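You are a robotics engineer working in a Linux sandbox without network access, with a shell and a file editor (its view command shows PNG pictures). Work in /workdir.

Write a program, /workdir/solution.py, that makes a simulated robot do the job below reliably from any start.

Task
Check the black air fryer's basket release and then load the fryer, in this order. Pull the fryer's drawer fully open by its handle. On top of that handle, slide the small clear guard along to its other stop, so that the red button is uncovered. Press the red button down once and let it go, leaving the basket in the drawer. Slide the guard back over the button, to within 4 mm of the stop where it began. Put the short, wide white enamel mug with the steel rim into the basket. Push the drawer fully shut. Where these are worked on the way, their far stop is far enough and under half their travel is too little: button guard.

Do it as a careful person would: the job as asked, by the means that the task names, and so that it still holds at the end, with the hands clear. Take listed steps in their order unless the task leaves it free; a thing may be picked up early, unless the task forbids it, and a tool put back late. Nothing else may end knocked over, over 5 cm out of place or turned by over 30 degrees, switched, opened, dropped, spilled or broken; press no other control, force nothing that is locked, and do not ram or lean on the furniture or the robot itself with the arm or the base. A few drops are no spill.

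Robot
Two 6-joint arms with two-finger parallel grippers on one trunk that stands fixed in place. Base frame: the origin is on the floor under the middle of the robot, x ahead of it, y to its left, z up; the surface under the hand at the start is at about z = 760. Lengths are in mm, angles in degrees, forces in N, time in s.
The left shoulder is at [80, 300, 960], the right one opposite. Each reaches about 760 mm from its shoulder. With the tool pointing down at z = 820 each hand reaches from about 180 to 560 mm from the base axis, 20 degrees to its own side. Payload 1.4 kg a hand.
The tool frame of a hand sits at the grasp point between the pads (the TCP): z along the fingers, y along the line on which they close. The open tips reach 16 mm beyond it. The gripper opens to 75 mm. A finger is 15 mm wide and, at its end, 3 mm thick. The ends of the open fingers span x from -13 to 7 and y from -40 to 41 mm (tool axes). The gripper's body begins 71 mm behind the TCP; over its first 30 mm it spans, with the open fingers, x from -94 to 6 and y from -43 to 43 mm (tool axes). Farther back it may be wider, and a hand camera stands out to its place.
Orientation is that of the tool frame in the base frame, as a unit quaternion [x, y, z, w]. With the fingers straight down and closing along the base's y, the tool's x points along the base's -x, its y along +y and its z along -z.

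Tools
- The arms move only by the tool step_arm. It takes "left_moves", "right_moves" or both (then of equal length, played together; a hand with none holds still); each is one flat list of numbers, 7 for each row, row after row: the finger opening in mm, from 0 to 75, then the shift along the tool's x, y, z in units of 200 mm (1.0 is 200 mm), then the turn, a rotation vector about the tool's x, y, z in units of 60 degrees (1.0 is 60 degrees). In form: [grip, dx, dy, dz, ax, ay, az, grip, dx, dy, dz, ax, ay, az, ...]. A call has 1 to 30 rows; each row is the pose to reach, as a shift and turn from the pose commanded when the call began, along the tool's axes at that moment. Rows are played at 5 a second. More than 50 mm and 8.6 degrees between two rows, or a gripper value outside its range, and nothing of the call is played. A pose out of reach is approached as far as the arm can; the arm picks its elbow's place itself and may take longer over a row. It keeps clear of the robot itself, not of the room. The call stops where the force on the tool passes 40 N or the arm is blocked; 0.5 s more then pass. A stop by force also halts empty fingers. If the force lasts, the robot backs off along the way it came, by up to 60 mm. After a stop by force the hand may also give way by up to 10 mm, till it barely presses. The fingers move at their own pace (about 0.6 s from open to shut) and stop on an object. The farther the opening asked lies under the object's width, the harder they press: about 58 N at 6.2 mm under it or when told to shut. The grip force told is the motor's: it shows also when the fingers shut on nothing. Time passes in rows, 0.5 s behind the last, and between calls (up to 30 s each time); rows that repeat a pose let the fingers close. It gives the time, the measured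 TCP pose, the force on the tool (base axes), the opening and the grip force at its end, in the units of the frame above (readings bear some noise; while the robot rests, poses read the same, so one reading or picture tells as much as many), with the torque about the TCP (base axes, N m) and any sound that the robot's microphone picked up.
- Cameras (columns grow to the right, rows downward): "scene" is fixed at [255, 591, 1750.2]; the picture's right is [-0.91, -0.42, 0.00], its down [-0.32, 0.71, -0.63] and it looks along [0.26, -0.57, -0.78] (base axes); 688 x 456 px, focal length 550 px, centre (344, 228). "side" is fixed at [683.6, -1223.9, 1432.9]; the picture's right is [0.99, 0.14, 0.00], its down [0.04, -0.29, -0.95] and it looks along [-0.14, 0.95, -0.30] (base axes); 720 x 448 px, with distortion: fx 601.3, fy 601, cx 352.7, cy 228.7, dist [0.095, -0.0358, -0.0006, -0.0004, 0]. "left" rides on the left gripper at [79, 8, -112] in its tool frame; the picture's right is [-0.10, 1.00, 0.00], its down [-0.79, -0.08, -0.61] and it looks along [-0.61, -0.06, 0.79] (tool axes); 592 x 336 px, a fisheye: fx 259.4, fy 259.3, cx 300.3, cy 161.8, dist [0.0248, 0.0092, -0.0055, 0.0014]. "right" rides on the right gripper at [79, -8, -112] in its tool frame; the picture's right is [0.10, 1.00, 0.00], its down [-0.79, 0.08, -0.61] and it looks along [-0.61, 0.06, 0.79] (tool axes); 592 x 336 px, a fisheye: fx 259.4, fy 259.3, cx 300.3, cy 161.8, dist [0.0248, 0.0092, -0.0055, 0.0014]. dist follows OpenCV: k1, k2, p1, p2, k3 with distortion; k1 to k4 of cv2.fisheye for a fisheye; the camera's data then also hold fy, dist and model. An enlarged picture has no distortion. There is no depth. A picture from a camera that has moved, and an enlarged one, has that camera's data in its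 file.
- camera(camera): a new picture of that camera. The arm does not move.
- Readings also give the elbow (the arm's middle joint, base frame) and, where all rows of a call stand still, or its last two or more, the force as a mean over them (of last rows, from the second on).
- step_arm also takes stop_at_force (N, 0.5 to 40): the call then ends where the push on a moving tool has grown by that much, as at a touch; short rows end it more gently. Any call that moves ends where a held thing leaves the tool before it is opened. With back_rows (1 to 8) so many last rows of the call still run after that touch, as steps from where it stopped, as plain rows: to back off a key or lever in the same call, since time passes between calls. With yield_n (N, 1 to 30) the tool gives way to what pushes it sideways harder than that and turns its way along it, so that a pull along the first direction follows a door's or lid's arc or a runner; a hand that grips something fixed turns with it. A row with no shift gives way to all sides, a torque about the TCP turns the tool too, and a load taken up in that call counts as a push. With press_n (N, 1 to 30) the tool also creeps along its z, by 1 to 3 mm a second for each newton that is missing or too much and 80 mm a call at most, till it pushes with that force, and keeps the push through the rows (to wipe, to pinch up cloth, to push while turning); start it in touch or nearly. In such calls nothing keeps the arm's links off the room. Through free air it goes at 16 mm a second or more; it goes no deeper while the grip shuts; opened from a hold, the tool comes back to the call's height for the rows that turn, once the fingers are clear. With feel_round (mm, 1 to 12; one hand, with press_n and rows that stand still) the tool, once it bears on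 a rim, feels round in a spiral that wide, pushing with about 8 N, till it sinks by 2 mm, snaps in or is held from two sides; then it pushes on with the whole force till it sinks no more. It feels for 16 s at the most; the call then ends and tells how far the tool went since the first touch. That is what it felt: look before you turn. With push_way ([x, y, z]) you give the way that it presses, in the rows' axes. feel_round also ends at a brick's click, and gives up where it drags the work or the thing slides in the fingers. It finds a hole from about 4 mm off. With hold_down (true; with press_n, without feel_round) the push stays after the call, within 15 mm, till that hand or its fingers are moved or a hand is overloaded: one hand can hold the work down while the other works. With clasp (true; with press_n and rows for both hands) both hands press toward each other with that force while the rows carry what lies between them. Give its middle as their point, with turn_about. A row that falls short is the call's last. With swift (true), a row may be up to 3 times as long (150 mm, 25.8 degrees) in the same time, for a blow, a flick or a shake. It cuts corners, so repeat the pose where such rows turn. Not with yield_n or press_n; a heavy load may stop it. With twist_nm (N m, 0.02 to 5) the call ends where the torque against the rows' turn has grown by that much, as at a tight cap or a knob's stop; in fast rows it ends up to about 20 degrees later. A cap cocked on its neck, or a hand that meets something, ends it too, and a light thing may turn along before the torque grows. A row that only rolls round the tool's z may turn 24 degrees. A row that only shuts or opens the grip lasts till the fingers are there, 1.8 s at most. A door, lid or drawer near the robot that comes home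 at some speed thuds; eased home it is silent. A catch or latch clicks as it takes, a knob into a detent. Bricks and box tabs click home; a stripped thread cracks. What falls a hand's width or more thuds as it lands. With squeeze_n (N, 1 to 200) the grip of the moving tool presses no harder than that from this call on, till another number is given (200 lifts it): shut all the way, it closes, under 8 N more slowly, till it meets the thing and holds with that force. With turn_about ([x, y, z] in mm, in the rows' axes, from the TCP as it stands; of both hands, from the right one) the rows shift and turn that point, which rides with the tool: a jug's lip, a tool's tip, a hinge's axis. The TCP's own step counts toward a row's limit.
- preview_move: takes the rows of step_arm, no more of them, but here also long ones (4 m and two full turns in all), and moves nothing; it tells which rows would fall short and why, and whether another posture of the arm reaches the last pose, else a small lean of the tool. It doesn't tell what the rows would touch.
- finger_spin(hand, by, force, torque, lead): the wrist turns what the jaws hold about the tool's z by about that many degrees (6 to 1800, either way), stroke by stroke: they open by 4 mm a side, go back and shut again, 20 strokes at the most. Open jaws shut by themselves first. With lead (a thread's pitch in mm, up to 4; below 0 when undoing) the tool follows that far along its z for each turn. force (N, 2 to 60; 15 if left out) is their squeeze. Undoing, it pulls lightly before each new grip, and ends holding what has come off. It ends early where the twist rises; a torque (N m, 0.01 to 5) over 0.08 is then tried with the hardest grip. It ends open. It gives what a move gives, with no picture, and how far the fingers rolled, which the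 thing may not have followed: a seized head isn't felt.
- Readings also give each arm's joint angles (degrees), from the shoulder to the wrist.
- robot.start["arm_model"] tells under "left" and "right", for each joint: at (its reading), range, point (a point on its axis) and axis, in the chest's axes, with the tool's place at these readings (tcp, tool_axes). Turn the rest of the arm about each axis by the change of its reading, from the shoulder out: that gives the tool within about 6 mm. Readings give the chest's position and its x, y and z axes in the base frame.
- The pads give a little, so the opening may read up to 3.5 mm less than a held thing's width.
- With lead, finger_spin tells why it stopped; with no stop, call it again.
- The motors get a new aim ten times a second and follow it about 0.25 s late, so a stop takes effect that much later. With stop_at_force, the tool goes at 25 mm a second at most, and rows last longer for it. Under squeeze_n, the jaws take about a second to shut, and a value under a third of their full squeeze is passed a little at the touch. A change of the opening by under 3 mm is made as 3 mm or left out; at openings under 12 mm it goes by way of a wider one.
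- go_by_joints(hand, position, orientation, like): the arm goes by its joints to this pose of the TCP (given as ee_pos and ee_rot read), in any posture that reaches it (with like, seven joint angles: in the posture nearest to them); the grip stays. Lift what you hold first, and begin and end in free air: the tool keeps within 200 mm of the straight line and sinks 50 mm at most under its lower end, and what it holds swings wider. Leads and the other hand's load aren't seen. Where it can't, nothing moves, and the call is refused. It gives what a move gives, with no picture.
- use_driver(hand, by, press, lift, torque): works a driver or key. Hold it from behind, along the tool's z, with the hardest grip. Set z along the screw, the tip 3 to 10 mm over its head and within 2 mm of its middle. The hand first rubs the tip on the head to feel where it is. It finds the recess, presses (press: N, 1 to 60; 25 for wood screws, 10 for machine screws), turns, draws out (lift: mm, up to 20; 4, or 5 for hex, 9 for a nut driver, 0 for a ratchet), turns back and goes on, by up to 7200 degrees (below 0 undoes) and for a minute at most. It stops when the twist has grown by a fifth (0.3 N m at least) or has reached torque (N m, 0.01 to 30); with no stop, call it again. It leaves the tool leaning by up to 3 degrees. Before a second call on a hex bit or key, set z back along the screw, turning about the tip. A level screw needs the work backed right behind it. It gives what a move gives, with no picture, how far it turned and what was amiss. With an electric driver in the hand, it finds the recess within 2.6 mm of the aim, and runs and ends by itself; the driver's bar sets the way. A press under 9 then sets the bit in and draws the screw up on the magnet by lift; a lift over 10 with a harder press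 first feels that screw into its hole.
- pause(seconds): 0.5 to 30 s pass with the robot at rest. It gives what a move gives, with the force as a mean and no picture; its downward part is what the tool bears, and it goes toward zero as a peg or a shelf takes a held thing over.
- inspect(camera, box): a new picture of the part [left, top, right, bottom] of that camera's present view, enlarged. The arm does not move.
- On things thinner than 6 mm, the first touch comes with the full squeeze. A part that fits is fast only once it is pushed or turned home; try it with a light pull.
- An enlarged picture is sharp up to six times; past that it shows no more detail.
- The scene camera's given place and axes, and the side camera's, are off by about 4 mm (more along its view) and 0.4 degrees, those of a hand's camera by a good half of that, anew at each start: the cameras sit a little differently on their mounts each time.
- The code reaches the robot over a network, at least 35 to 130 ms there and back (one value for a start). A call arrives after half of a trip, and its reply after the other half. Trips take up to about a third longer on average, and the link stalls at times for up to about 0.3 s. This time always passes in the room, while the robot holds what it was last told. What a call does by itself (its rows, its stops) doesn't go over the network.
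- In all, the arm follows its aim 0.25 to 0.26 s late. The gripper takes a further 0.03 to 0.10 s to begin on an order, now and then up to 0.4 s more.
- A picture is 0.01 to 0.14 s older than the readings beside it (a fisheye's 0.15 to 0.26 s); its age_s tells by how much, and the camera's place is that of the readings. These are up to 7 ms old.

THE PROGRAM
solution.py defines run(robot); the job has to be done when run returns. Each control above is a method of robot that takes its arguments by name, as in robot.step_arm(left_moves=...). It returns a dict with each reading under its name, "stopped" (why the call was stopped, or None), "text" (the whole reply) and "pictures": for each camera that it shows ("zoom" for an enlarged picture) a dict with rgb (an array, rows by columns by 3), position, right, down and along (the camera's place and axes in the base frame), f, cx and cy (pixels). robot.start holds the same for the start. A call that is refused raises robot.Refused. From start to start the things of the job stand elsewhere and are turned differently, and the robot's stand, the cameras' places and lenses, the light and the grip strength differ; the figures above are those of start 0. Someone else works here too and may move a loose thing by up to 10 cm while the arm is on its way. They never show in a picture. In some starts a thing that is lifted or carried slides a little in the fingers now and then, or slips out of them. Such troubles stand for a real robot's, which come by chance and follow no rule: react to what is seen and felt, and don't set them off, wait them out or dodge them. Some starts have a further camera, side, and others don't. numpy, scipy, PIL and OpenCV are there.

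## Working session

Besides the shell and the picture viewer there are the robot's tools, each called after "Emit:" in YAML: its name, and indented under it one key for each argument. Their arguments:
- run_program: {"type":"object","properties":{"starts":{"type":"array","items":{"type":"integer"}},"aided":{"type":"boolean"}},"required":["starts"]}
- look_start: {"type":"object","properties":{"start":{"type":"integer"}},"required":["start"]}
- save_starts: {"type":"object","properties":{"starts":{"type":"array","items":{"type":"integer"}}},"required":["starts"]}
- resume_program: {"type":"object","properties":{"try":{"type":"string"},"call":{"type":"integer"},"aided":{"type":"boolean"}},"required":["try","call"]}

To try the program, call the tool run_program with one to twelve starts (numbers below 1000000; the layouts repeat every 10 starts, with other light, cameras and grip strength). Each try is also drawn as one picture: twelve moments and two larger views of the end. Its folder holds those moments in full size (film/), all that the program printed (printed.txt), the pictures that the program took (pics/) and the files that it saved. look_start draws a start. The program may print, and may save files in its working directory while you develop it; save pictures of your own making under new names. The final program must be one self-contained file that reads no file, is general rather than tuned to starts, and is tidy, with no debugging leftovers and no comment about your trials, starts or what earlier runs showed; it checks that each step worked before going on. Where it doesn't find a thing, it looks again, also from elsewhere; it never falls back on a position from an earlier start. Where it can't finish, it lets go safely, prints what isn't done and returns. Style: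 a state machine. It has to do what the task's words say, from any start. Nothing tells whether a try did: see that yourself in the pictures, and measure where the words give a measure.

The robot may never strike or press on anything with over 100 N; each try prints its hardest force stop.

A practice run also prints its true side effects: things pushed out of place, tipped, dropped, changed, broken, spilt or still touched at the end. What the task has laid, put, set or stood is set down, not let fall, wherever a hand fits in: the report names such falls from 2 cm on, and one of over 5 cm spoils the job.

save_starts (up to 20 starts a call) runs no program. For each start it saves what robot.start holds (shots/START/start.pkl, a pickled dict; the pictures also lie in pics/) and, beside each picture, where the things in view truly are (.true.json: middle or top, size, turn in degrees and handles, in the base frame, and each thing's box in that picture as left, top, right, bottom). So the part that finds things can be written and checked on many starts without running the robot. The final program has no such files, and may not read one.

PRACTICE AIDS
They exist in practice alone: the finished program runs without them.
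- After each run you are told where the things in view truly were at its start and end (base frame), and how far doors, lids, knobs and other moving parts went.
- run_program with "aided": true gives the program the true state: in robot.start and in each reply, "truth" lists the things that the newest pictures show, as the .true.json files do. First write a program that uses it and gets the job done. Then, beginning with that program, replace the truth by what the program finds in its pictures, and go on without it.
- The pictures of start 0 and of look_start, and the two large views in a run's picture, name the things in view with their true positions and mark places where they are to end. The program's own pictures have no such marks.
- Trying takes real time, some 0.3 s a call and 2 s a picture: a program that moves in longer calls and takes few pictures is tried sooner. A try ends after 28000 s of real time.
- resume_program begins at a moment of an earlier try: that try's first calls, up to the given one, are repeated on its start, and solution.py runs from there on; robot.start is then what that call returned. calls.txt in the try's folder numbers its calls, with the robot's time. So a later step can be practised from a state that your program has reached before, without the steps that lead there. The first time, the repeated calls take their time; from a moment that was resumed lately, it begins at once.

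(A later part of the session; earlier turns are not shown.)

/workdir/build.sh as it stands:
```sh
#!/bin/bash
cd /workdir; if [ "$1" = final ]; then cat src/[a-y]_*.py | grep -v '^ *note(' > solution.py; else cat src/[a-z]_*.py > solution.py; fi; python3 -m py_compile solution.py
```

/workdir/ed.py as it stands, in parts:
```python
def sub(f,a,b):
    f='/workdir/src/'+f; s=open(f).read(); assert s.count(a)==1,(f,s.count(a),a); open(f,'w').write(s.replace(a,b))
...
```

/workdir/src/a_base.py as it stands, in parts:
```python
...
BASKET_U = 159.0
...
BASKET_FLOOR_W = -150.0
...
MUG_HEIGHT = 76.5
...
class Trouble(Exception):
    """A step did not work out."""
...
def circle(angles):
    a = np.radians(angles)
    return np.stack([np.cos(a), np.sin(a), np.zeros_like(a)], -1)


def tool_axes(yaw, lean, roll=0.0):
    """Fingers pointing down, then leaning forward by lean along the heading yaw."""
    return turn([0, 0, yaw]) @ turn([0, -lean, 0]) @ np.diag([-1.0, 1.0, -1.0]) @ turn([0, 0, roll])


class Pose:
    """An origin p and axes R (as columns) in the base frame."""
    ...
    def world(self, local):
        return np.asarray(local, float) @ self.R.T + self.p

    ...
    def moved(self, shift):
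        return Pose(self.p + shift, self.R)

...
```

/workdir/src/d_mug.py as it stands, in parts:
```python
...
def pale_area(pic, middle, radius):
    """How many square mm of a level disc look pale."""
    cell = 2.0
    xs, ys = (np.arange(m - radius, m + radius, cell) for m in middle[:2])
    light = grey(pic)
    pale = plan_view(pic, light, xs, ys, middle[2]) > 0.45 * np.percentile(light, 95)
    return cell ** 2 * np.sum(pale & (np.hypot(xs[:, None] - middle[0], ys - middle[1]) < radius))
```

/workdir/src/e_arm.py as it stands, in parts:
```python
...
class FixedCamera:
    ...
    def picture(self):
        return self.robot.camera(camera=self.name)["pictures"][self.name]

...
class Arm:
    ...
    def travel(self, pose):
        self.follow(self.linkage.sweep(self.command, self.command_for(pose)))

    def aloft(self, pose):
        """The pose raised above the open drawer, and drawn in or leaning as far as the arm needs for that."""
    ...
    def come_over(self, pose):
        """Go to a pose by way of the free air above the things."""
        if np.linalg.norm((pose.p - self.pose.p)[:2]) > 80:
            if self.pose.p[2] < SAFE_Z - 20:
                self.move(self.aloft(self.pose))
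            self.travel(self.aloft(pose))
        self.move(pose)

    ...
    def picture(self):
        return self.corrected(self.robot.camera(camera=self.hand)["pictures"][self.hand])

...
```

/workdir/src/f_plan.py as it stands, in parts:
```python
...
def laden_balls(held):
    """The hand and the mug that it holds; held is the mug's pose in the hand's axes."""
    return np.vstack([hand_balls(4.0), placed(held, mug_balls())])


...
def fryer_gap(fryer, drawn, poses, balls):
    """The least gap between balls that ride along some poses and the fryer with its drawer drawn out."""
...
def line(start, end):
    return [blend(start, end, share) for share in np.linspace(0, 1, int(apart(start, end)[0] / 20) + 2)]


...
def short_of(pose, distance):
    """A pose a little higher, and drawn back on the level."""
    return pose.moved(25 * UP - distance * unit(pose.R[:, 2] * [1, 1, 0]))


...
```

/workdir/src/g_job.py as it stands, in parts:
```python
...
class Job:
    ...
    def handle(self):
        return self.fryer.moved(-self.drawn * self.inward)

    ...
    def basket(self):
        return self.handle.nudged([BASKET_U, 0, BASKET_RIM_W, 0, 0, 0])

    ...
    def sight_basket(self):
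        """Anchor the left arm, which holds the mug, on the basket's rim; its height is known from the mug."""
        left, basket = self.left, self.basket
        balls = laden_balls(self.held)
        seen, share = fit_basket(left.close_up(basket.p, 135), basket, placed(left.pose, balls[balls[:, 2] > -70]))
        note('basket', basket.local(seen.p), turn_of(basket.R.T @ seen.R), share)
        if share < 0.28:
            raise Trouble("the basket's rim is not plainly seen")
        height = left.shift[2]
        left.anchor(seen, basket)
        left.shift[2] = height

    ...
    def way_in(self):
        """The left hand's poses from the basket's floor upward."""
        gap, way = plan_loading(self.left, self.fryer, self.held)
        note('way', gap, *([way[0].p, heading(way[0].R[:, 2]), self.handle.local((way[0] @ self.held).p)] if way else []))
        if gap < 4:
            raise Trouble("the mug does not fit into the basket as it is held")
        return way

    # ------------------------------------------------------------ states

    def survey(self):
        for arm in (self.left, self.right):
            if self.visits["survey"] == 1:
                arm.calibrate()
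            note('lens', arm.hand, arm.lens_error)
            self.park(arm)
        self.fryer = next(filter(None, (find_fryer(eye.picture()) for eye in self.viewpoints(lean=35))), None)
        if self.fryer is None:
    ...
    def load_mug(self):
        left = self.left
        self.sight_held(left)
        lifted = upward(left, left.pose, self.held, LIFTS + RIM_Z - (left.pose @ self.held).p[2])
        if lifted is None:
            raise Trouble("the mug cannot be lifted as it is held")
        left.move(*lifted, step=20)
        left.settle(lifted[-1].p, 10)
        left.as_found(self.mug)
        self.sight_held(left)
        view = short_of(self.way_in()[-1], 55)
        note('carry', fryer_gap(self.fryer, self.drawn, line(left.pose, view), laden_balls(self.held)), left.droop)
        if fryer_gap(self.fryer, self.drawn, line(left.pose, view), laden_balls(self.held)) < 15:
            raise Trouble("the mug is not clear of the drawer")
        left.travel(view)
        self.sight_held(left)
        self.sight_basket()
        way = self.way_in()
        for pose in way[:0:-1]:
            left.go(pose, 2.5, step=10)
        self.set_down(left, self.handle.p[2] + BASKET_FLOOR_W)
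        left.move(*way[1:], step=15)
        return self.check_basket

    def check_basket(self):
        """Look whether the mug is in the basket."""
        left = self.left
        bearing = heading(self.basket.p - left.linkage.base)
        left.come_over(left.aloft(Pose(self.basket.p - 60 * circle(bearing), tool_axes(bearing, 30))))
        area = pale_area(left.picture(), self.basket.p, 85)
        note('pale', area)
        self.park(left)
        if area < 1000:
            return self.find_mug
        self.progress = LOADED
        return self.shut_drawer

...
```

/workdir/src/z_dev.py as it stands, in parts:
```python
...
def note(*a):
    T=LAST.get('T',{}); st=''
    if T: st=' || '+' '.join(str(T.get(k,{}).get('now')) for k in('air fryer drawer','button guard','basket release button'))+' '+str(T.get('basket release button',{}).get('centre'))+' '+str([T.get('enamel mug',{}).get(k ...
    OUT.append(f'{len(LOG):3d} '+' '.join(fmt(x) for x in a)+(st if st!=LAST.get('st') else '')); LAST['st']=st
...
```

```bash
cd /workdir && cat src/d_mug.py src/f_plan.py
```

```text
# ---------------------------------------------------------------- finding the mug

def thin_lines(pic, scale):
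    """How much each pixel stands out from both its sides, for lines as thin as the steel rim."""
    light = np.log(grey(pic, max(0.5, 0.5 * scale)) + 10)
    brush = disc(max(2, 3.5 * scale))
    return cv2.morphologyEx(light, cv2.MORPH_CLOSE, brush) - cv2.morphologyEx(light, cv2.MORPH_OPEN, brush)


def plan_view(pic, image, xs, ys, z):
    """An image of the camera's, laid onto a level plane; rows go with x and columns with y."""
    places = np.stack(np.broadcast_arrays(xs[:, None], ys[None], float(z)), -1)
    pixels = project(pic, places)
    return (sample(image, pixels) * inside(pic, pixels)).astype(np.float32)


def find_rims(pic, middle, half):
    """Places of thin, mug-sized rings on a pale ground within a level square, with scores, the best first."""
    cell, margin = 1.5, 60
    xs, ys = (np.arange(m - half - margin, m + half + margin, cell) for m in middle[:2])
    lines = plan_view(pic, thin_lines(pic, scale_at(pic, middle)), xs, ys, middle[2])
    light = plan_view(pic, grey(pic), xs, ys, middle[2])
    pale = cv2.blur((light > 0.4 * np.percentile(light, 80)).astype(np.float32), (3, 3))
    lines = np.tanh(lines / 0.25)
    rim = cv2.dilate(lines, np.ones((3, 3)))
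    edge = int(margin / cell)

    def ring(image, radius):
        offsets = np.round(circle(np.arange(0, 360, 7.5))[:, :2] * radius / cell).astype(int) + edge
        return np.array([image[i:i + len(xs) - 2 * edge, j:j + len(ys) - 2 * edge] for i, j in offsets])

    beside = np.maximum(ring(lines, MUG_RADIUS - 10), ring(lines, MUG_RADIUS + 10))
    clean = np.minimum(ring(pale, MUG_RADIUS - 10), ring(pale, MUG_RADIUS + 10))
    scores = cv2.GaussianBlur(((ring(rim, MUG_RADIUS) - beside) * clean).mean(0), (0, 0), 0.8)
    found = []
    for _ in range(3):
        i, j = np.unravel_index(scores.argmax(), scores.shape)
        found.append((float(scores[i, j]), np.array([xs[i + edge], ys[j + edge], middle[2]])))
        scores[max(0, i - 30):i + 30, max(0, j - 30):j + 30] = -1
    return found


def fit_rim(pic, rim, pinch=np.zeros(3)):
    """The rim's pose near a guess, and the share of the rim that shows.

    pinch is the line along which fingers hold the mug, if any: it can only slide and pivot across that.
    """
    scale, light = scale_at(pic, rim.p), grey(pic)
    levels = (75 * np.log(light / 9 + 1)).astype(np.uint8)
    glint = cv2.absdiff(levels, cv2.medianBlur(levels, 2 * int(4.5 * scale) + 1))
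    steel = cv2.GaussianBlur(np.tanh(glint / np.float32(14)), (0, 0), 0.8 * scale)
    pale = cv2.erode((light > 0.3 * np.percentile(light, 85)).astype(np.float32), np.ones((int(3 * scale) + 1,) * 2))
    ring, start = circle(np.arange(0, 360, 4.0)), rim

    def outline(pose):
        at = project(pic, pose.world(MUG_RADIUS * ring))
        along = np.roll(at, 1, 0) - np.roll(at, -1, 0)
        normals = along[:, ::-1] * [1, -1] / np.linalg.norm(along, axis=1, keepdims=True)
        return at, normals * np.sign(((at - at.mean(0)) * normals).sum())

    for reach in (9, 6, 3.5, 2):
        at, normals = outline(rim)
        steps = np.linspace(-reach, reach, 41) * scale
        pixels, aside = at[:, None] + steps[:, None] * normals[:, None], 4 * scale * normals[:, None]
        values = (sample(steel, pixels) - sample(steel, pixels - aside)) * sample(pale, pixels - aside)
        found = at + steps[values.argmax(1), None] * normals
        trust = np.clip(values.max(1) / 0.4, 0, 1) * inside(pic, found)

        def misses(x):
            at, normals = outline(rim.nudged(np.r_[x, 0]))
            return ((at - found) * normals).sum(1) / scale

        def cost(x):
            pose = rim.nudged(np.r_[x, 0])
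            shift, lean = pose.p - start.p, np.degrees(pose.R[:, 2] - start.R[:, 2])
            return np.r_[trust * softened(misses(x), reach / 4), lean / 5, shift / 50, 4 * shift @ pinch, lean @ pinch]

        x = least_squares(cost, np.zeros(5)).x
        share = np.mean(trust * (np.abs(misses(x)) < 1.0))
        rim = rim.nudged(np.r_[x, 0])
    return rim, share


def steel_rim(pic, guess, within):
    """The share of steel that shows on the likeliest rim near a guess, and its place.

    The mug's foot makes a ring too, and to a hand's camera the rim may seem higher or lower than it is.
    """
    rises = (-8, 0, 8, 16) if np.linalg.norm(pic["position"] - guess) < 500 else (0,)
    rings = [ring for rise in rises for ring in find_rims(pic, guess + rise * UP, within) if ring[0] > 0.2]
    places = [place for _, place in sorted(rings, key=lambda ring: -ring[0])[:5]]
    fits = [(fit_rim(pic, Pose(place, np.eye(3)))[1], place) for place in places]
    return max(fits, key=lambda fit: fit[0], default=(0.0, guess))


def hanging_rim(pic, hand, held):
    """The rim of a held mug and the share of it that shows; it may have slid or swung in the fingers."""
    best = hand @ held, 0.0
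    for slid, swung in product((0, -8, -16), (0, -14, 14, -28, 28)):
        guess = hand @ Pose(np.zeros(3), turn([0, swung, 0])) @ held.nudged([0, 0, slid, 0, 0, 0])
        rim, share = fit_rim(pic, guess, hand.R[:, 1])
        pinched = rim.local(hand.world(FINGERTIP))[2] < -3
        edge_on = unit(rim.local(pic["position"]))[2] < 0.2  # such a ring would fit any line
        if pinched and not edge_on and share > best[1] + 0.04:
            best = rim, share
        if best[1] > 0.5:
            break
    return best


YAWS = np.arange(0, 360, 5.0)


def handle_scores(pic, rim):
    """For each of YAWS, how plainly the picture shows the mug's handle pointing that way."""
    scale = scale_at(pic, rim.p)
    light = np.log(grey(pic, max(0.8, 0.4 * scale)) + 10)
    pale = cv2.erode((light > np.percentile(light, 80) - 1.1).astype(np.float32), np.ones((int(5 * scale) + 1,) * 2))
    r, z = PchipInterpolator(np.linspace(0, 1, 8), [(45, -9), (52, -8), (60, -11), (66, -19), (68, -30), (65, -41),
                                                    (57, -51), (46, -58)])(np.linspace(0, 1, 20)).T
    straps = np.array([np.c_[r, np.full_like(r, v), z] for v in (-5.5, 5.5)])
    scores = []
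    for yaw in YAWS:
        places = rim.nudged([0, 0, 0, 0, 0, yaw]).world(straps)
        at = project(pic, places)
        along = np.gradient(at, axis=1)
        normals = along[..., ::-1] * [1, -1] / (np.linalg.norm(along, axis=-1, keepdims=True) + 1e-9)
        values = sample(light, at[..., None, :] + np.arange(-2.5, 2.6, 0.5)[:, None] * scale * normals[..., None, :])
        strength = np.abs(np.diff(values[..., 2:] - values[..., :-2], axis=-1)).max(-1)
        sight = rim.local(places[..., None, :] + np.arange(0, 160, 4.0)[:, None] * unit(pic["position"] - rim.p))
        hidden = ((np.hypot(sight[..., 0], sight[..., 1]) < 44) & (sight[..., 2] < 4)).any(-1)
        scores.append(np.sum((np.tanh(strength / 0.03) - 0.45) * ~hidden * sample(pale, at) * inside(pic, at)))
    return gaussian_filter1d(scores, 1.0, mode="wrap")


def is_decided(votes):
    """Whether the scores for the handle single out one way."""
    elsewhere = np.abs(wrap(YAWS - YAWS[votes.argmax()])) > 30
    return votes.max() > max(votes[elsewhere].max(), 0) + 6


Sighting = namedtuple("Sighting", "share place votes")
PLAIN_RIM = 0.68  # the share of steel that the mug's rim shows in a clear view


def rims_in_view(eye, table, expected):
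    """The likely rims that one camera shows: at the places expected, else anywhere on the table."""
    def guesses():
        yield from expected
        yield from (place for score, place in find_rims(eye.picture(), table, 400) if score > 0.18)

    sightings = []
    for guess in guesses():
        pic = eye.close_up(guess - 25 * UP, 135)
        share, place = steel_rim(pic, guess, 80)
        note('guess', getattr(eye, 'name', None) or eye.hand, guess, share, place)
        if share > 0.45 and not any(is_same(place, sighting.place) for sighting in sightings):
            sightings.append(Sighting(share, place, handle_scores(pic, Pose(place, np.eye(3)))))
            if share > 0.8 or any(is_same(place, other) for other in expected):
                break
    return sightings


def is_same(place, other):
    return np.linalg.norm((place - other)[:2]) < 45


def most_agreeing(sightings):
    """The sightings of the likeliest mug; a ring at another height seems to lie elsewhere in each view."""
    groups = [[other for other in sightings if is_same(one.place, other.place)] for one in sightings]
    return max(groups, key=lambda group: sum(sighting.share for sighting in group), default=[])


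def plainest(sightings):
    """The first plain sighting, or else the best."""
    return max(sightings, key=lambda sighting: min(sighting.share, PLAIN_RIM))


def clutter(pic, mug):
    """A function that tells the sharpest edge on the table round some places, leaving out the mug's own."""
    cell = 3.0
    xs, ys = (np.arange(m - 450, m + 450, cell) for m in mug.p[:2])
    own = np.zeros(pic["rgb"].shape[:2], np.float32)
    ring = circle(np.arange(0, 360, 20.0)) * [78, 70, 0] + [10, 0, 0]
    outline = project(pic, mug.world(np.vstack([ring + 6 * UP, ring - MUG_HEIGHT * UP])))
    cv2.fillConvexPoly(own, cv2.convexHull(outline.astype(np.int32)), 1)
    light = cv2.GaussianBlur(np.log(plan_view(pic, grey(pic), xs, ys, TABLE) + 10), (0, 0), 1.0)
    sharp = np.hypot(*np.gradient(light)) + (light < np.percentile(light[light > 3], 80) - 0.7)
    sharp *= 1 - plan_view(pic, own, xs, ys, TABLE)
    near = cv2.dilate(sharp, disc(72 / cell))
    return lambda places: map_coordinates(near, ((places[:, :2] - [xs[0], ys[0]]) / cell).T, order=0, cval=1).max()


def pale_area(pic, middle, radius):
    """How many square mm of a level disc look pale."""
    cell = 2.0
    xs, ys = (np.arange(m - radius, m + radius, cell) for m in middle[:2])
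    light = grey(pic)
    pale = plan_view(pic, light, xs, ys, middle[2]) > 0.45 * np.percentile(light, 95)
    return cell ** 2 * np.sum(pale & (np.hypot(xs[:, None] - middle[0], ys - middle[1]) < radius))


# ---------------------------------------------------------------- planning

# Poses of the hands in the handle's axes.
HANDLE_GRASP = Pose([-38, 0, -56], tool_axes(0, 60))
HANDLE_PROP = Pose([-42.5, 5, -75], tool_axes(-90, 80, -13))
SIDE_VIEW = Pose([-30, 80, 62], tool_axes(-90, 56))
GRIP_VIEW = Pose([-48, 68, -38], tool_axes(-90, 80))
OVER_BUTTON = tool_axes(0, 30)

LIFTS = np.arange(40, 251, 30)  # heights above the table on the way up over the handle
RIM_OPENING = 44.0


def tip_at(u, w, v=0.0):
    """The right hand's pose with its fingertips at a place over the handle."""
    return Pose([u, v, w] - OVER_BUTTON @ FINGERTIP, OVER_BUTTON)


def hand_balls(opening):
    """The hand as balls in its own axes: x, y, z and a radius."""
    finger = [(0, 12, 2, 4), (-3, 0, 3, 5), (2, -15, 5, 5), (-16, -15, 4, 5), (1, -35, 8, 7), (-30, -35, 6, 6),
              (0, -55, 12, 8), (-30, -55, 12, 8), (-55, -55, 10, 8), (-72, -57, 10, 8), (-90, -58, 10, 8)]
    balls = [(x, s * (opening / 2 + out), z, r) for s in (-1, 1) for x, z, out, r in finger]
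    balls += [(x, y, z, 11) for x in (-4, -30, -58, -84) for y in (-33, -11, 11, 33) for z in (-80, -92)]
    balls += [(-44, 0, z, 31) for z in (-115, -145, -175, -205)]
    balls += [(x, 0, -125, 8) for x in (0, 20, 40, 60)] + [(88, 0, -123, 22)]
    return np.array(balls, float)


def mug_balls():
    """The mug as balls, from the middle of its rim, with x towards its handle."""
    wall = [(*36 * way[:2], z, 5.5) for way in circle(np.arange(0, 360, 30.0)) for z in (-4, -38, -71)]
    handle = [(56, 0, -14, 7), (64, 0, -24, 7), (64, 0, -42, 7), (54, 0, -56, 7)]
    return np.array(wall + handle + [(0, 0, -38, 38)], float)


def placed(pose, balls):
    return np.c_[pose.world(balls[:, :3]), balls[:, 3]]


def laden_balls(held):
    """The hand and the mug that it holds; held is the mug's pose in the hand's axes."""
    return np.vstack([hand_balls(4.0), placed(held, mug_balls())])


def beyond(a, b):
    """Signed distance to the region where both a and b are negative."""
    return np.hypot(np.maximum(a, 0), np.maximum(b, 0)) + np.minimum(np.maximum(a, b), 0)


def fryer_gap(fryer, drawn, poses, balls):
    """The least gap between balls that ride along some poses and the fryer with its drawer drawn out."""
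    balls = np.vstack([placed(pose, balls) for pose in poses])
    u, v, w = (fryer.local(balls[:, :3]) + [drawn, 0, 0]).T
    r, angle = np.hypot(u - BASKET_U, v), np.abs(np.arctan2(v, BASKET_U - u))
    inner = np.interp(w, [BASKET_FLOOR_W, BASKET_RIM_W], [88, 95])
    gaps = [beyond(np.maximum(inner - r, r - 107), w - BASKET_RIM_W),
            beyond(np.maximum(np.abs(r - 121.5) - 21.5, (angle - np.radians(56)) * r), w + 7),
            beyond(np.maximum(np.abs(u) - 22, np.abs(v) - 21), np.abs(w + 11) - 18),
            beyond(np.maximum(np.abs(u + 36) - 20, np.abs(v) - 19), np.abs(w + 53) - 43),
            beyond(np.hypot(u - BODY_U - drawn, v) - 95, w - 65) - 47]
    return float((np.min(gaps, axis=0) - balls[:, 3]).min())


def stand_gap(pose, balls):
    """The least gap between balls at a pose and the robot's own stand, a slab that bears the arms' pillars."""
    x, y, z, r = placed(pose, balls).T
    return float((np.minimum(beyond(x - STAND_X, z - STAND_Z), np.hypot(x - 60, np.abs(y) - 300) - 45) - r).min())


def mug_gap(mug, radius, poses, balls):
    """The least gap between balls that ride along some poses and the room within a radius of a standing mug."""
    balls = np.vstack([placed(pose, balls) for pose in poses])
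    d = balls[:, :3] - mug.p
    return float((beyond(np.hypot(d[:, 0], d[:, 1]) - radius, d[:, 2]) - balls[:, 3]).min())


def line(start, end):
    return [blend(start, end, share) for share in np.linspace(0, 1, int(apart(start, end)[0] / 20) + 2)]


def backed_off(grasp):
    """The pose from which the hand looks at the mug before it closes in."""
    return grasp.moved(15 * UP - 75 * grasp.R[:, 2])


def short_of(pose, distance):
    """A pose a little higher, and drawn back on the level."""
    return pose.moved(25 * UP - distance * unit(pose.R[:, 2] * [1, 1, 0]))


def rim_grasps(arm, fryer, drawn, mug, leans, spare):
    """Poses that pinch the mug's rim away from its handle with so many mm to spare, the handiest first."""
    bearing = heading(mug.p - arm.linkage.base)
    options = []
    for lean, skew, side in product(leans, range(-60, 61, 10), (-1, 1)):
        axes = tool_axes(bearing + skew, lean)
        outward = side * axes[:, 1]
        from_handle = abs(wrap(heading(outward) - heading(mug.R[:, 0])))
        if from_handle > 45:
            cost = abs(skew) / 10 + max(0, 70 - from_handle) / 5
            options.append((cost, Pose(mug.p + (MUG_RADIUS - 0.7) * outward - GRASP_DEPTH * UP, axes)))
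    for _, grasp in sorted(options, key=lambda option: option[0]):
        view = backed_off(grasp)
        clear = min(stand_gap(arm.as_read(pose), hand_balls(RIM_OPENING)) for pose in (grasp, view)) > 22 + spare
        if clear and arm.reaches(grasp.moved(spare * circle(bearing) + 20 * UP)) and arm.reaches(view):
            way = line(arm.aloft(view), view) + line(view, grasp)
            if fryer_gap(fryer, drawn, way, hand_balls(RIM_OPENING)) > 17 + spare:
                yield grasp


def upward(arm, pose, held, heights):
    """Poses that raise the held mug straight up, leaning forward no more than the arm needs; or None."""
    poses, least = [], 0
    forward = unit((pose.R[:, 2] - pose.R[:, 0]) * [1, 1, 0])
    for height in heights:
        raised = pose.moved(height * UP)
        middle = (raised @ held).world([0, 0, -MUG_HEIGHT / 2])
        for least in range(least, 41, 4):
            spin = turn(least * np.cross(forward, UP))
            leaning = Pose(middle + spin @ (raised.p - middle), spin @ raised.R)
            if arm.reaches(leaning.moved(6 * forward)):
                poses.append(leaning)
                break
        else:
            return None
    return poses


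def plan_loading(arm, fryer, held):
    """The least gap on the way up from where the held mug stands best in the basket, and that way."""
    balls, hand = laden_balls(held), held.inverse()
    bottom = fryer.world([BASKET_U - DRAWER_TRAVEL, 0, BASKET_FLOOR_W + MUG_HEIGHT])
    straight = heading(bottom - arm.linkage.base) - heading(hand.R[:, 2] - hand.R[:, 0])
    options = []
    for skew in range(-45, 46, 5):
        upright = Pose(bottom, turn([0, 0, straight + skew])) @ hand
        poses = [upright.moved(fryer.R @ [u, v, 0]) for u, v in product(range(-24, 25, 4), repeat=2)]
        options.append(max(((fryer_gap(fryer, DRAWER_TRAVEL, [pose], balls), pose) for pose in poses),
                           key=lambda option: option[0]))
    best = -np.inf, None
    for gap, pose in sorted(options, key=lambda option: -option[0]):
        way = gap > best[0] and upward(arm, pose, held, np.arange(0, 176, 25))
        if way and apart(way[0], pose)[1] < 5:
            best = max(best, (fryer_gap(fryer, DRAWER_TRAVEL, way, balls), way), key=lambda option: option[0])
    return best


def loading_grasp(arm, fryer, mug, spare):
    """The best grasp for taking a mug to the open basket, or None."""
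    best = 8, None
    for grasp in islice(rim_grasps(arm, fryer, DRAWER_TRAVEL, mug, (22, 28), spare), 10):
        held = grasp.inverse() @ mug
        way = upward(arm, grasp, held, LIFTS)
        if way and fryer_gap(fryer, DRAWER_TRAVEL, way, laden_balls(held)) > 12 + spare:
            gap, _ = plan_loading(arm, fryer, held)
            if gap > best[0] + 1:
                best = gap, grasp
    return best[1]


def in_the_way(fryer, mug, spare):
    """Whether the drawer, or a hand that works on it, would come too near a mug."""
    handles = [fryer.moved(-drawn * fryer.R[:, 0]) for drawn in np.arange(0, DRAWER_TRAVEL + 46, 20)]
    hands = [handle @ HANDLE_GRASP for handle in handles]
    hands += [fryer @ HANDLE_PROP.moved([-DRAWER_TRAVEL, v, 0]) for v in (0, 30, 60)]
    gaps = [fryer_gap(fryer, drawn, [mug], mug_balls()) for drawn in np.linspace(0, DRAWER_TRAVEL, 12)]
    return mug_gap(mug, 72 + spare, hands, hand_balls(60)) < 16 or min(gaps) < 15 + spare


def plan_move(right, left, fryer, drawn, mug, crowding):
    """The right hand's grasp on the mug and its pose at a free spot where the mug stands better, or None."""
    grasps, hand = list(islice(rim_grasps(right, fryer, drawn, mug, (8, 20), 8), 12)), hand_balls(RIM_OPENING)
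    if not grasps:
        return None
    least_gap = min(12, fryer_gap(fryer, drawn, [mug], mug_balls()) - 1)

    def can_carry(grasp, goal):
        way = line(grasp, goal) + line(goal, backed_off(goal)) + line(backed_off(goal), goal.moved(200 * UP))
        return (right.reaches(goal.moved(30 * UP)) and right.reaches(backed_off(goal))
                and min(fryer_gap(fryer, drawn, way, hand), *(stand_gap(pose, hand) for pose in way)) > 25)

    options = []
    for x, y in product(range(-300, 301, 20), repeat=2):
        spot = mug.p + [x, y, 0]
        if (np.hypot(x, y) > 35 and np.linalg.norm((spot - left.linkage.base)[:2]) < 580 and crowding(spot[None]) < 0.05
                and fryer_gap(fryer, DRAWER_TRAVEL, [Pose(spot, mug.R)], np.array([[0, 0, -30, 90.0]])) > 0):
            cost = np.hypot(x, y) + 300 * (crowding(np.linspace(mug.p, spot, 12)) > 0.1)
            options += [(cost + 5 * (25 - spare) + abs(spin), spare, Pose(spot, turn([0, 0, spin]) @ mug.R))
                        for spare, spin in ((25, 0), (14, 0), (14, 45), (14, -45))]
    for _, spare, place in sorted(options, key=lambda option: option[0])[:500]:
        if not in_the_way(fryer, place, 12) and fryer_gap(fryer, drawn, line(mug, place), mug_balls()) > least_gap:
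            plans = ((grasp, place @ mug.inverse() @ grasp) for grasp in grasps)
            plan = next((plan for plan in plans if can_carry(*plan)), None)
            if plan and loading_grasp(left, fryer, place, spare):
                return plan
    return None
```

```bash
cd /workdir && cat src/e_arm.py; cat t_pale.py; cat ed.py; cat brief.py; cat scan.py
```

```text
# ---------------------------------------------------------------- the arms

JOINTS = [0, 1, 3, 4, 5, 6]
SAG = 10.0  # about how far a hand hangs below its reading
MOST_LEAD = 27.0  # how far a command may get ahead of a hand that does not follow


def blend(a, b, share):
    return Pose(a.p + share * (b.p - a.p), a.R @ turn(share * turn_of(a.R.T @ b.R)))


def apart(a, b):
    """Distance and angle between two poses."""
    return np.linalg.norm(b.p - a.p), np.linalg.norm(turn_of(a.R.T @ b.R))


class Linkage:
    """The kinematics of one arm."""

    def __init__(self, start, hand):
        model = start["arm_model"][hand]
        chest = Pose(start["chest position"], np.transpose(start["chest axes"]))
        self.home = np.array(model["at"])[JOINTS]
        self.points = chest.world(np.array(model["point"])[JOINTS])
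        self.axes = np.array([unit(chest.R @ model["axis"][j]) for j in JOINTS])
        self.tool = Pose(chest.world(model["tcp"]), turn(turn_of(chest.R @ np.transpose(model["tool_axes"]))))
        self.low, self.high = (np.array(model["range"])[JOINTS] + [4, -4]).T
        self.low[2] = 27.0  # the controller does not stretch the elbow any farther
        self.base = self.points[0] * [1, 1, 0]

    def chain(self, angles):
        """The tool's pose, and a point and the axis of each joint."""
        body, points, axes = Pose(np.zeros(3), np.eye(3)), [], []
        turns = turn(self.axes * (angles - self.home)[:, None])
        for point, axis, spin in zip(self.points, self.axes, turns):
            points.append(body.world(point))
            axes.append(body.R @ axis)
            body = Pose(body.world(point - spin @ point), body.R @ spin)
        return Pose(body.world(self.tool.p), body.R @ self.tool.R), np.array(points), np.array(axes)

    def angles(self, pose):
        """The joint angles for a pose, or None where it is out of reach."""
        angles = self.home.copy()
        angles[0] += heading(pose.p - 200 * pose.R[:, 2] - self.base) * np.sign(self.axes[0, 2])
        for _ in range(20):
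            now, points, axes = self.chain(angles)
            miss = np.r_[pose.p - now.p, 3 * turn_of(pose.R @ now.R.T)]
            if np.linalg.norm(miss) < 0.3:
                return angles
            rates = np.c_[np.radians(np.cross(axes, now.p - points)), 3 * axes].T
            step = np.linalg.solve(rates.T @ rates + 0.02 * np.eye(6), rates.T @ miss)
            angles = np.clip(angles + step / max(1.0, np.abs(step).max() / 25), self.low, self.high)
        return None

    def reaches(self, pose):
        return self.angles(pose) is not None

    def sweep(self, start, goal):
        """Poses from start to goal along which all joints turn evenly."""
        a, b = self.angles(start), self.angles(goal)
        count = int(np.abs(b - (self.home if a is None else a)).max() / 4) + 2
        shares = (1 - np.cos(np.linspace(0, np.pi, count + 1)[1:])) / 2
        if a is None:
            return [blend(start, goal, share) for share in shares]
        return [self.chain(a + share * (b - a))[0] for share in shares]


class FixedCamera:
    def __init__(self, robot, name):
        self.robot, self.name = robot, name

    def picture(self):
        return self.robot.camera(camera=self.name)["pictures"][self.name]

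    def close_up(self, place, radius):
        box = box_around(self.robot.start["pictures"][self.name], place, radius)
        return self.robot.inspect(camera=self.name, box=box)["pictures"]["zoom"]


class Arm:
    """One arm with its camera.

    The readings come from the motors and are some millimetres and degrees off.
    anchor() takes that error from the sight of a known thing; from then on all
    poses and pictures are corrected by it.
    """

    def __init__(self, robot, hand):
        self.robot, self.hand = robot, hand
        self.linkage = Linkage(robot.start, hand)
        self.clicked = False
        self.trail = []  # the poses commanded of late
        self.take(robot.start)
        self.command, self.grip = self.reading, 75.0
        self.unanchor()
        lens = robot.start["pictures"][hand]
        self.lens = dict(lens, position=self.reading.local(lens["position"]),
                         **{axis: lens[axis] @ self.reading.R for axis in ("right", "down", "along")})
        self.lens_error = np.zeros(3)

    def take(self, reply):
        self.reading = Pose(reply[self.hand + "_ee_pos"], Rotation.from_quat(reply[self.hand + "_ee_rot"]).as_matrix())
        self.force = np.array(reply[self.hand + "_ft_force"], float)
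        self.width = float(reply[self.hand + "_width"])
        self.clicked |= "click" in str(reply.get("heard"))

    @property
    def pose(self):
        return Pose(self.reading.p - self.shift, self.tilt.T @ self.reading.R)

    def as_read(self, pose):
        return Pose(pose.p + self.shift, self.tilt @ pose.R)

    def reaches(self, pose):
        return self.linkage.reaches(self.as_read(pose))

    def anchor(self, seen, known):
        """Correct the readings so that a thing seen at one pose comes to lie at its known one."""
        now = self.pose
        self.shift = self.reading.p - known.world(seen.local(now.p))
        self.tilt = self.reading.R @ (known.R @ seen.R.T @ now.R).T

    def unanchor(self):
        self.shift, self.tilt = SAG * UP, np.eye(3)
        self.droop = 0.0  # how far the reading has lately stayed below the command

    def as_found(self, pose, own_error=0.0):
        """Trust the readings again on the level, but for so many mm. Returns where that puts the thing anchored on."""
        level = self.shift * [1, 1, 0]
        level *= max(0.0, 1 - own_error / (np.linalg.norm(level) + 1e-9))
        self.shift = self.shift - level
        return pose.moved(level)

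    def play(self, commands, **options):
        """Command these poses, a row each. Returns why the arm stopped short, or None."""
        for first in range(0, len(commands), 30):
            part, start = commands[first:first + 30], self.command
            rows = [np.r_[self.grip, start.local(pose.p) / 200, turn_of(start.R.T @ pose.R) / 60] for pose in part]
            reply = self.robot.step_arm(**{self.hand + "_moves": np.ravel(rows).tolist()}, **options)
            self.take(reply)
            self.command = self.reading if reply["stopped"] else part[-1]
            self.trail += part[:1 + np.argmin([apart(pose, self.command)[0] for pose in part])]
            if reply["stopped"]:
                return reply["stopped"]
        return None

    def follow(self, commands, step=40.0):
        """Go through the commanded poses in straight lines, at most step mm to a row."""
        rows, last = [], self.command
        for pose in commands:
            distance, angle = apart(last, pose)
            count = int(max(distance / step, angle / min(8.0, 1 + step / 3))) + 1
            rows += [blend(last, pose, (i + 1) / count) for i in range(count)]
            last = pose
        stop = self.play(rows)
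        if stop:
            raise Trouble(f"the {self.hand} arm was stopped: {stop}")

    def command_for(self, pose):
        """The command that brings the hand to a pose, leaning a little if the arm cannot reach it otherwise."""
        exact = self.as_read(pose).moved(self.droop * UP)
        across = np.cross(unit((exact.p - self.linkage.base) * [1, 1, 0]), UP)
        for lean in (0, 3, -3, 6, -6, 9, -9):
            command = Pose(exact.p, turn(lean * across) @ exact.R)
            if self.linkage.reaches(command):
                return command
        raise Trouble(f"the {self.hand} arm cannot reach")

    def move(self, *poses, step=30.0):
        self.follow([self.command_for(pose) for pose in poses], step)

    def travel(self, pose):
        self.follow(self.linkage.sweep(self.command, self.command_for(pose)))

    def aloft(self, pose):
        """The pose raised above the open drawer, and drawn in or leaning as far as the arm needs for that."""
        inward = unit((self.linkage.base - pose.p) * [1, 1, 0])
        forward = np.cross(UP, inward)
        for back, lean in sorted(product(range(0, 301, 20), range(0, 41, 5)), key=lambda way: way[0] + 4 * way[1]):
            raised = Pose(pose.p + max(0.0, SAFE_Z - pose.p[2]) * UP + back * inward, turn(lean * forward) @ pose.R)
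            if self.reaches(raised):
                return raised
        raise Trouble(f"the {self.hand} arm cannot reach")

    def come_over(self, pose):
        """Go to a pose by way of the free air above the things."""
        if np.linalg.norm((pose.p - self.pose.p)[:2]) > 80:
            if self.pose.p[2] < SAFE_Z - 20:
                self.move(self.aloft(self.pose))
            self.travel(self.aloft(pose))
        self.move(pose)

    def push(self, shift, step=10.0):
        """Shift the command, whatever the hand is lagging."""
        self.follow([self.command.moved(shift)], step)

    def settle(self, place, within):
        """Work the TCP onto a place against the joints' friction."""
        gain = 0.7
        for _ in range(10):
            miss = place - self.pose.p
            if np.linalg.norm(miss) < within:
                self.droop = max(0.0, (self.droop + self.lead(UP)) / 2)
                break
            before, room = self.reading.p, MOST_LEAD - self.lead(unit(miss))
            if room < 1:
                break
            self.push(unit(miss) * min(gain * np.linalg.norm(miss), room))
            stuck = (self.reading.p - before) @ unit(miss) < 0.25 * np.linalg.norm(miss)
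            gain = min(1.3, 1.4 * gain) if stuck else 0.6

    def go(self, pose, within=1.5, step=20.0):
        self.move(pose, step=step)
        self.settle(pose.p, within)

    def lead(self, way):
        """How far the command is ahead of the hand along a way."""
        return (self.command.p - self.reading.p) @ way

    def bear(self, way, lead=0.0):
        """Set that lead; the soft joints turn it into a push of some 1.3 N per mm."""
        self.push(way * (lead - self.lead(way)), 5)

    def drag(self, way, distance, stride, extra):
        """Draw what the hand holds along a way, up to a distance or until it stalls.

        It has stalled when the lead has grown by extra mm. Returns whether it did.
        """
        start, least = self.pose.p, np.inf
        while (self.pose.p - start) @ way < distance:
            before = self.pose.p
            self.push(stride * way, min(stride, 12))
            if (self.pose.p - before) @ way > 0.6 * stride:
                least = min(least + 0.5, self.lead(way))
            if self.lead(way) > min(least, 7) + extra:
                return True
        return False

    def fingers(self, opening, squeeze=None):
        self.grip = float(opening)
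        self.play([self.command] * (7 if squeeze else 4), **({"squeeze_n": squeeze} if squeeze else {}))

    def corrected(self, pic):
        now, back = self.pose, self.tilt.T
        return dict(pic, position=now.world(self.reading.local(pic["position"]) + self.lens_error),
                    **{axis: back @ pic[axis] for axis in ("right", "down", "along")})

    def picture(self):
        return self.corrected(self.robot.camera(camera=self.hand)["pictures"][self.hand])

    def close_up(self, place, radius):
        """An enlarged picture of what lies within a radius of a place."""
        box = box_around(self.lens, self.pose.local(place), radius)
        return self.corrected(self.robot.inspect(camera=self.hand, box=box)["pictures"]["zoom"])

    def calibrate(self):
        """Take the camera's true seat on the hand from where the open fingertips show."""
        tips = self.pose.world([[5.6, s * (self.width / 2 + 2.1), 16] for s in (-1, 1)])
        pic = self.close_up(self.pose.world(FINGERTIP), 55)
        seen = [find_fingertip(pic, tip) for tip in tips]
        if all(tip is not None for tip in seen):
            error = least_squares(lambda x: (project(pic, tips - x) - seen).ravel(), np.zeros(3)).x
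            if np.linalg.norm(error) < 15:
                self.lens_error += error @ self.pose.R
from dv import *
import os
cases=[]
def things(o):
    t=o.get('truth') or []
    return {x['name']:x for x in (t if isinstance(t,list) else t['things'])}
for run in sorted(glob.glob('runs/02*')):
    i=int(run.split('start')[1])%10; B=Pose(np.r_[BTN[i],955],F35).world([BASKET_U-235,0,0])
    if os.path.exists(run+'/log.pkl'):
        L=[o for t,o in pickle.load(open(run+'/log.pkl','rb'))]; T={}
        for k,o in enumerate(L):
            T.update(things(o))
            if k and 'left' in o.get('pictures',{}) and 'check_basket' in o['stack']:
                c=T['enamel mug']['centre']; cases.append((run[5:],dict(o['pictures']['left']),B,np.hypot(*(c[:2]-B[:2]))<90))
    else:
        fs=sorted(glob.glob(run+'/pics/*_left.png'))[1:]
        for f in fs:
            d=json.load(open(f[:-3]+'json')); d={a:(np.array(b) if isinstance(b,list) else b) for a,b in d.items()}; d['rgb']=cv2.imread(f)[:,:,::-1]
            cases.append((run[5:],d,B,f==fs[-1] and '42021' not in f))
rng=np.random.default_rng(0); ims=[]
for name,p,B,inside_ in cases:
    p['position']=np.array(p['position'])-[0,0,10]
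    old=pale_area(p,B+[0,0,-18],85); vals=[]
    mid=B+[0,0,BASKET_FLOOR_W+MUG_HEIGHT]
    for n in range(40):
        Rr=turn(rng.normal(size=3)*2.0); q=dict(p,**{a:Rr@p[a] for a in('right','down','along')})
        vals.append(pale_area(q,mid+rng.normal(size=3)*6,55))
    print(name,int(inside_),old,pale_area(p,mid,55),min(vals),max(vals))
    ims.append(label(dots(bgr(p),project(p,mid+55*circle(np.arange(0,360,6.)))),name))
montage(ims[::3],'v/a.png',4,0.6)
def sub(f,a,b):
    f='/workdir/src/'+f; s=open(f).read(); assert s.count(a)==1,(f,s.count(a),a); open(f,'w').write(s.replace(a,b))
def between(f,a,b,new):
    f='/workdir/src/'+f; s=open(f).read(); i=s.index(a); j=s.index(b,i) if b else len(s); open(f,'w').write(s[:i]+new+s[j:])
import sys,glob,re
pat=sys.argv[2] if len(sys.argv)>2 else r'TROUBLE|STOP|Trace|Error|height|basket \[|way |pale|foot|prop|pinch|pushed|pulled'
for run in sorted(glob.glob('/workdir/runs/'+sys.argv[1]+'*')):
    print('#',run.split('/')[-1]); L=open(run+'/out.txt').read().split('\n')
    for i,l in enumerate(L):
        if ' foot ' in l and ' foot ' in L[i+1]: continue
        if re.search(pat,l.split('||')[0]): print(re.sub(r'\s+',' ',l.replace('.0,',',').replace('.0]',']'))[:170])
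import re,glob,sys
for f in sorted(glob.glob(f'runs/{sys.argv[1]}*/out.txt')):
    prev=''; o=[]
    for l in open(f):
        m=re.match(r' *(\d+) held \[(.*?)\] \[(.*?)\] (\S+) (\S+)',l)
        if m:
            a=[float(x) for x in m[2].split()]; b=[float(x) for x in m[3].split()]
            if 'mug grip' not in prev and(max(map(abs,a))>4 or max(map(abs,b))>4 or float(m[4])<0.35): o.append(l.split('||')[0].strip())
        if 'TROUBLE' in l or 'STOP' in l or 'thud' in l: o.append(l.split('||')[0].strip())
        prev=l
    if o: print(f.split('/')[1],*o[:6],sep='\n   ')
```

```bash
cd /workdir && python3 - <<'E'
from ed import *
sub('g_job.py','''        left.come_over(left.aloft(Pose(self.basket.p - 60 * circle(bearing), tool_axes(bearing, 30))))
        area = pale_area(left.picture(), self.basket.p, 85)
''','''        left.come_over(left.aloft(Pose(self.basket.p - 100 * circle(bearing), tool_axes(bearing, 22))))
        area = pale_area(left.picture(), self.handle.world([BASKET_U, 0, BASKET_FLOOR_W + MUG_HEIGHT]), 55)
''')
sub('g_job.py','if area < 1000:','if area < 700:')
sub('g_job.py','''        view = short_of(self.way_in()[-1], 55)
        note('carry', fryer_gap(self.fryer, self.drawn, line(left.pose, view), laden_balls(self.held)), left.droop)
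        if fryer_gap(self.fryer, self.drawn, line(left.pose, view), laden_balls(self.held)) < 15:
            raise Trouble("the mug is not clear of the drawer")
        left.travel(view)
''','''        left.travel(self.basket_view())
''')
sub('g_job.py','''    # ------------------------------------------------------------ states
''','''    def basket_view(self):
        """The pose from which the left hand, with the mug in it, looks at the basket."""
        nearest, balls = short_of(self.way_in()[-1], 55), laden_balls(self.held)
        views = [nearest.moved(-back * self.inward) for back in (0, 15, 30)]
        gaps = [min(28, fryer_gap(self.fryer, self.drawn, line(self.left.pose, view), balls)) for view in views]
        note('carry', gaps, self.left.droop)
        if max(gaps) < 15:
            raise Trouble("the mug is not clear of the drawer")
        return views[np.argmax(gaps)]

    # ------------------------------------------------------------ states
''')
sub('g_job.py','if share < 0.28:','if share < 0.26:')
E
./build.sh && cat src/z_dev.py; cat zz_scen.py; ls runs | tail -30
```

```text
import pickle, io, contextlib, traceback, sys
LOG=[]; OUT=[]; LAST={}
def fmt(x):
    if isinstance(x,(tuple,list)): return '('+' '.join(fmt(y) for y in x)+')'
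    if isinstance(x,np.ndarray): return np.array2string(x,precision=1,suppress_small=True,max_line_width=200)
    if isinstance(x,(float,np.floating)): return f'{x:.2f}'
    return str(x)
def note(*a):
    T=LAST.get('T',{}); st=''
    if T: st=' || '+' '.join(str(T.get(k,{}).get('now')) for k in('air fryer drawer','button guard','basket release button'))+' '+str(T.get('basket release button',{}).get('centre'))+' '+str([T.get('enamel mug',{}).get(k) for k in('centre','tilt')])
    OUT.append(f'{len(LOG):3d} '+' '.join(fmt(x) for x in a)+(st if st!=LAST.get('st') else '')); LAST['st']=st
def things(o):
    t=o.get('truth') or []
    return {x['name']:x for x in (t if isinstance(t,list) else t['things'])}
def truemug(o):
    t=things(o)['enamel mug']; R=turn([0,0,t['yaw']]); return Pose(np.r_[t['centre'][:2],RIM_Z]-14.5*R[:,0],R)
def boxat(p,X,r):
    h=r*scale_at(p,X); H,W=p['rgb'].shape[:2]; c=np.clip(project(p,X),h,[W-h,H-h]); return np.r_[c-h,c+h].astype(int).tolist()
class Spy:
    def __init__(s,r): s._r=r; s.start=r.start; s.Refused=r.Refused; LOG.append(('start',dict(r.start)))
    def __getattr__(s,n):
        f=getattr(s._r,n)
        def g(**k):
            o=f(**k); fr=sys._getframe(1); names=[]
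            while fr: names.append(fr.f_code.co_name); fr=fr.f_back
            d=dict(o); d['args']=k; d['stack']=names[:7]; LOG.append((str(len(LOG)),d))
            LAST.setdefault('T',{}).update(things(o))
            if o.get('stopped'): note('STOP',o['stopped'])
            for l in o['text'].split('\n'):
                if 'sound' in l.lower() or 'heard' in l.lower(): note('SOUND',l[:150])
            return o
        return g
_run=run
def run(robot):
    try: _run(Spy(robot))
    except Exception:
        OUT.append(traceback.format_exc()); print(traceback.format_exc()[-400:])
    finally:
        open('out.txt','w').write('\n'.join(OUT)+'\n'); pickle.dump(LOG,open('log.pkl','wb'))

# ---- dev only: test the recovery paths by making mishaps of my own
SC={}
def layout(start):
    c=things(start)['enamel mug']['centre']
    M=[(286,-230),(459,-97),(281,-230),(331,-221),(354,-318),(380,-175),(343,-131),(409,-181),(243,-164),(392,-163)]
    return int(np.argmin([np.hypot(c[0]-x,c[1]-y) for x,y in M]))
_plan_move=plan_move
def plan_move(right,left,fryer,drawn,mug,crowding):
    if SC.get('put') is not None and not SC.get('done'):
        SC['done']=1; g=next(rim_grasps(right,fryer,drawn,mug,(8,),8)); return g,g.moved(np.r_[SC['put'],RIM_Z]-mug.p)
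    return _plan_move(right,left,fryer,drawn,mug,crowding)
_find=Job.find_mug
def find_mug(self):
    r=_find(self)
    if SC.get('put') is not None and self.progress==NOTHING: return self.open_drawer if SC.get('done') else self.move_mug
    return r
Job.find_mug=find_mug
_held=Job.sight_held
def sight_held(self,arm):
    if arm is self.left:
        SC['n']=SC.get('n',0)+1
        if SC['n']==SC.get('drop'):
            note('DROP'); arm.fingers(14); arm.fingers(0,squeeze=200)
        if SC['n']==SC.get('slide'):
            note('SLIDE'); arm.fingers(0,squeeze=SC['sq']); arm.fingers(0,squeeze=200)
    return _held(self,arm)
Job.sight_held=sight_held
_run2=run
def run(robot):
    SC.clear(); SC.update(SCEN.get(layout(robot.start),{})); _run2(robot)
020_start5170
020_start6281
020_start7392
020_start8403
020_start9514
021_start200
021_start202
021_start203
021_start206
021_start208
021_start209
022_start213
022_start214
022_start216
023_start214
023_start215
023_start217
023_start223
024_start18087
024_start29098
024_start30109
024_start31010
024_start42021
024_start53032
024_start64043
024_start75054
024_start86065
024_start97076
025_start42021
025_start64043
```

```bash
cd /workdir && python3 -m pyflakes solution.py 2>/dev/null | head
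```

```text
(no output)
```

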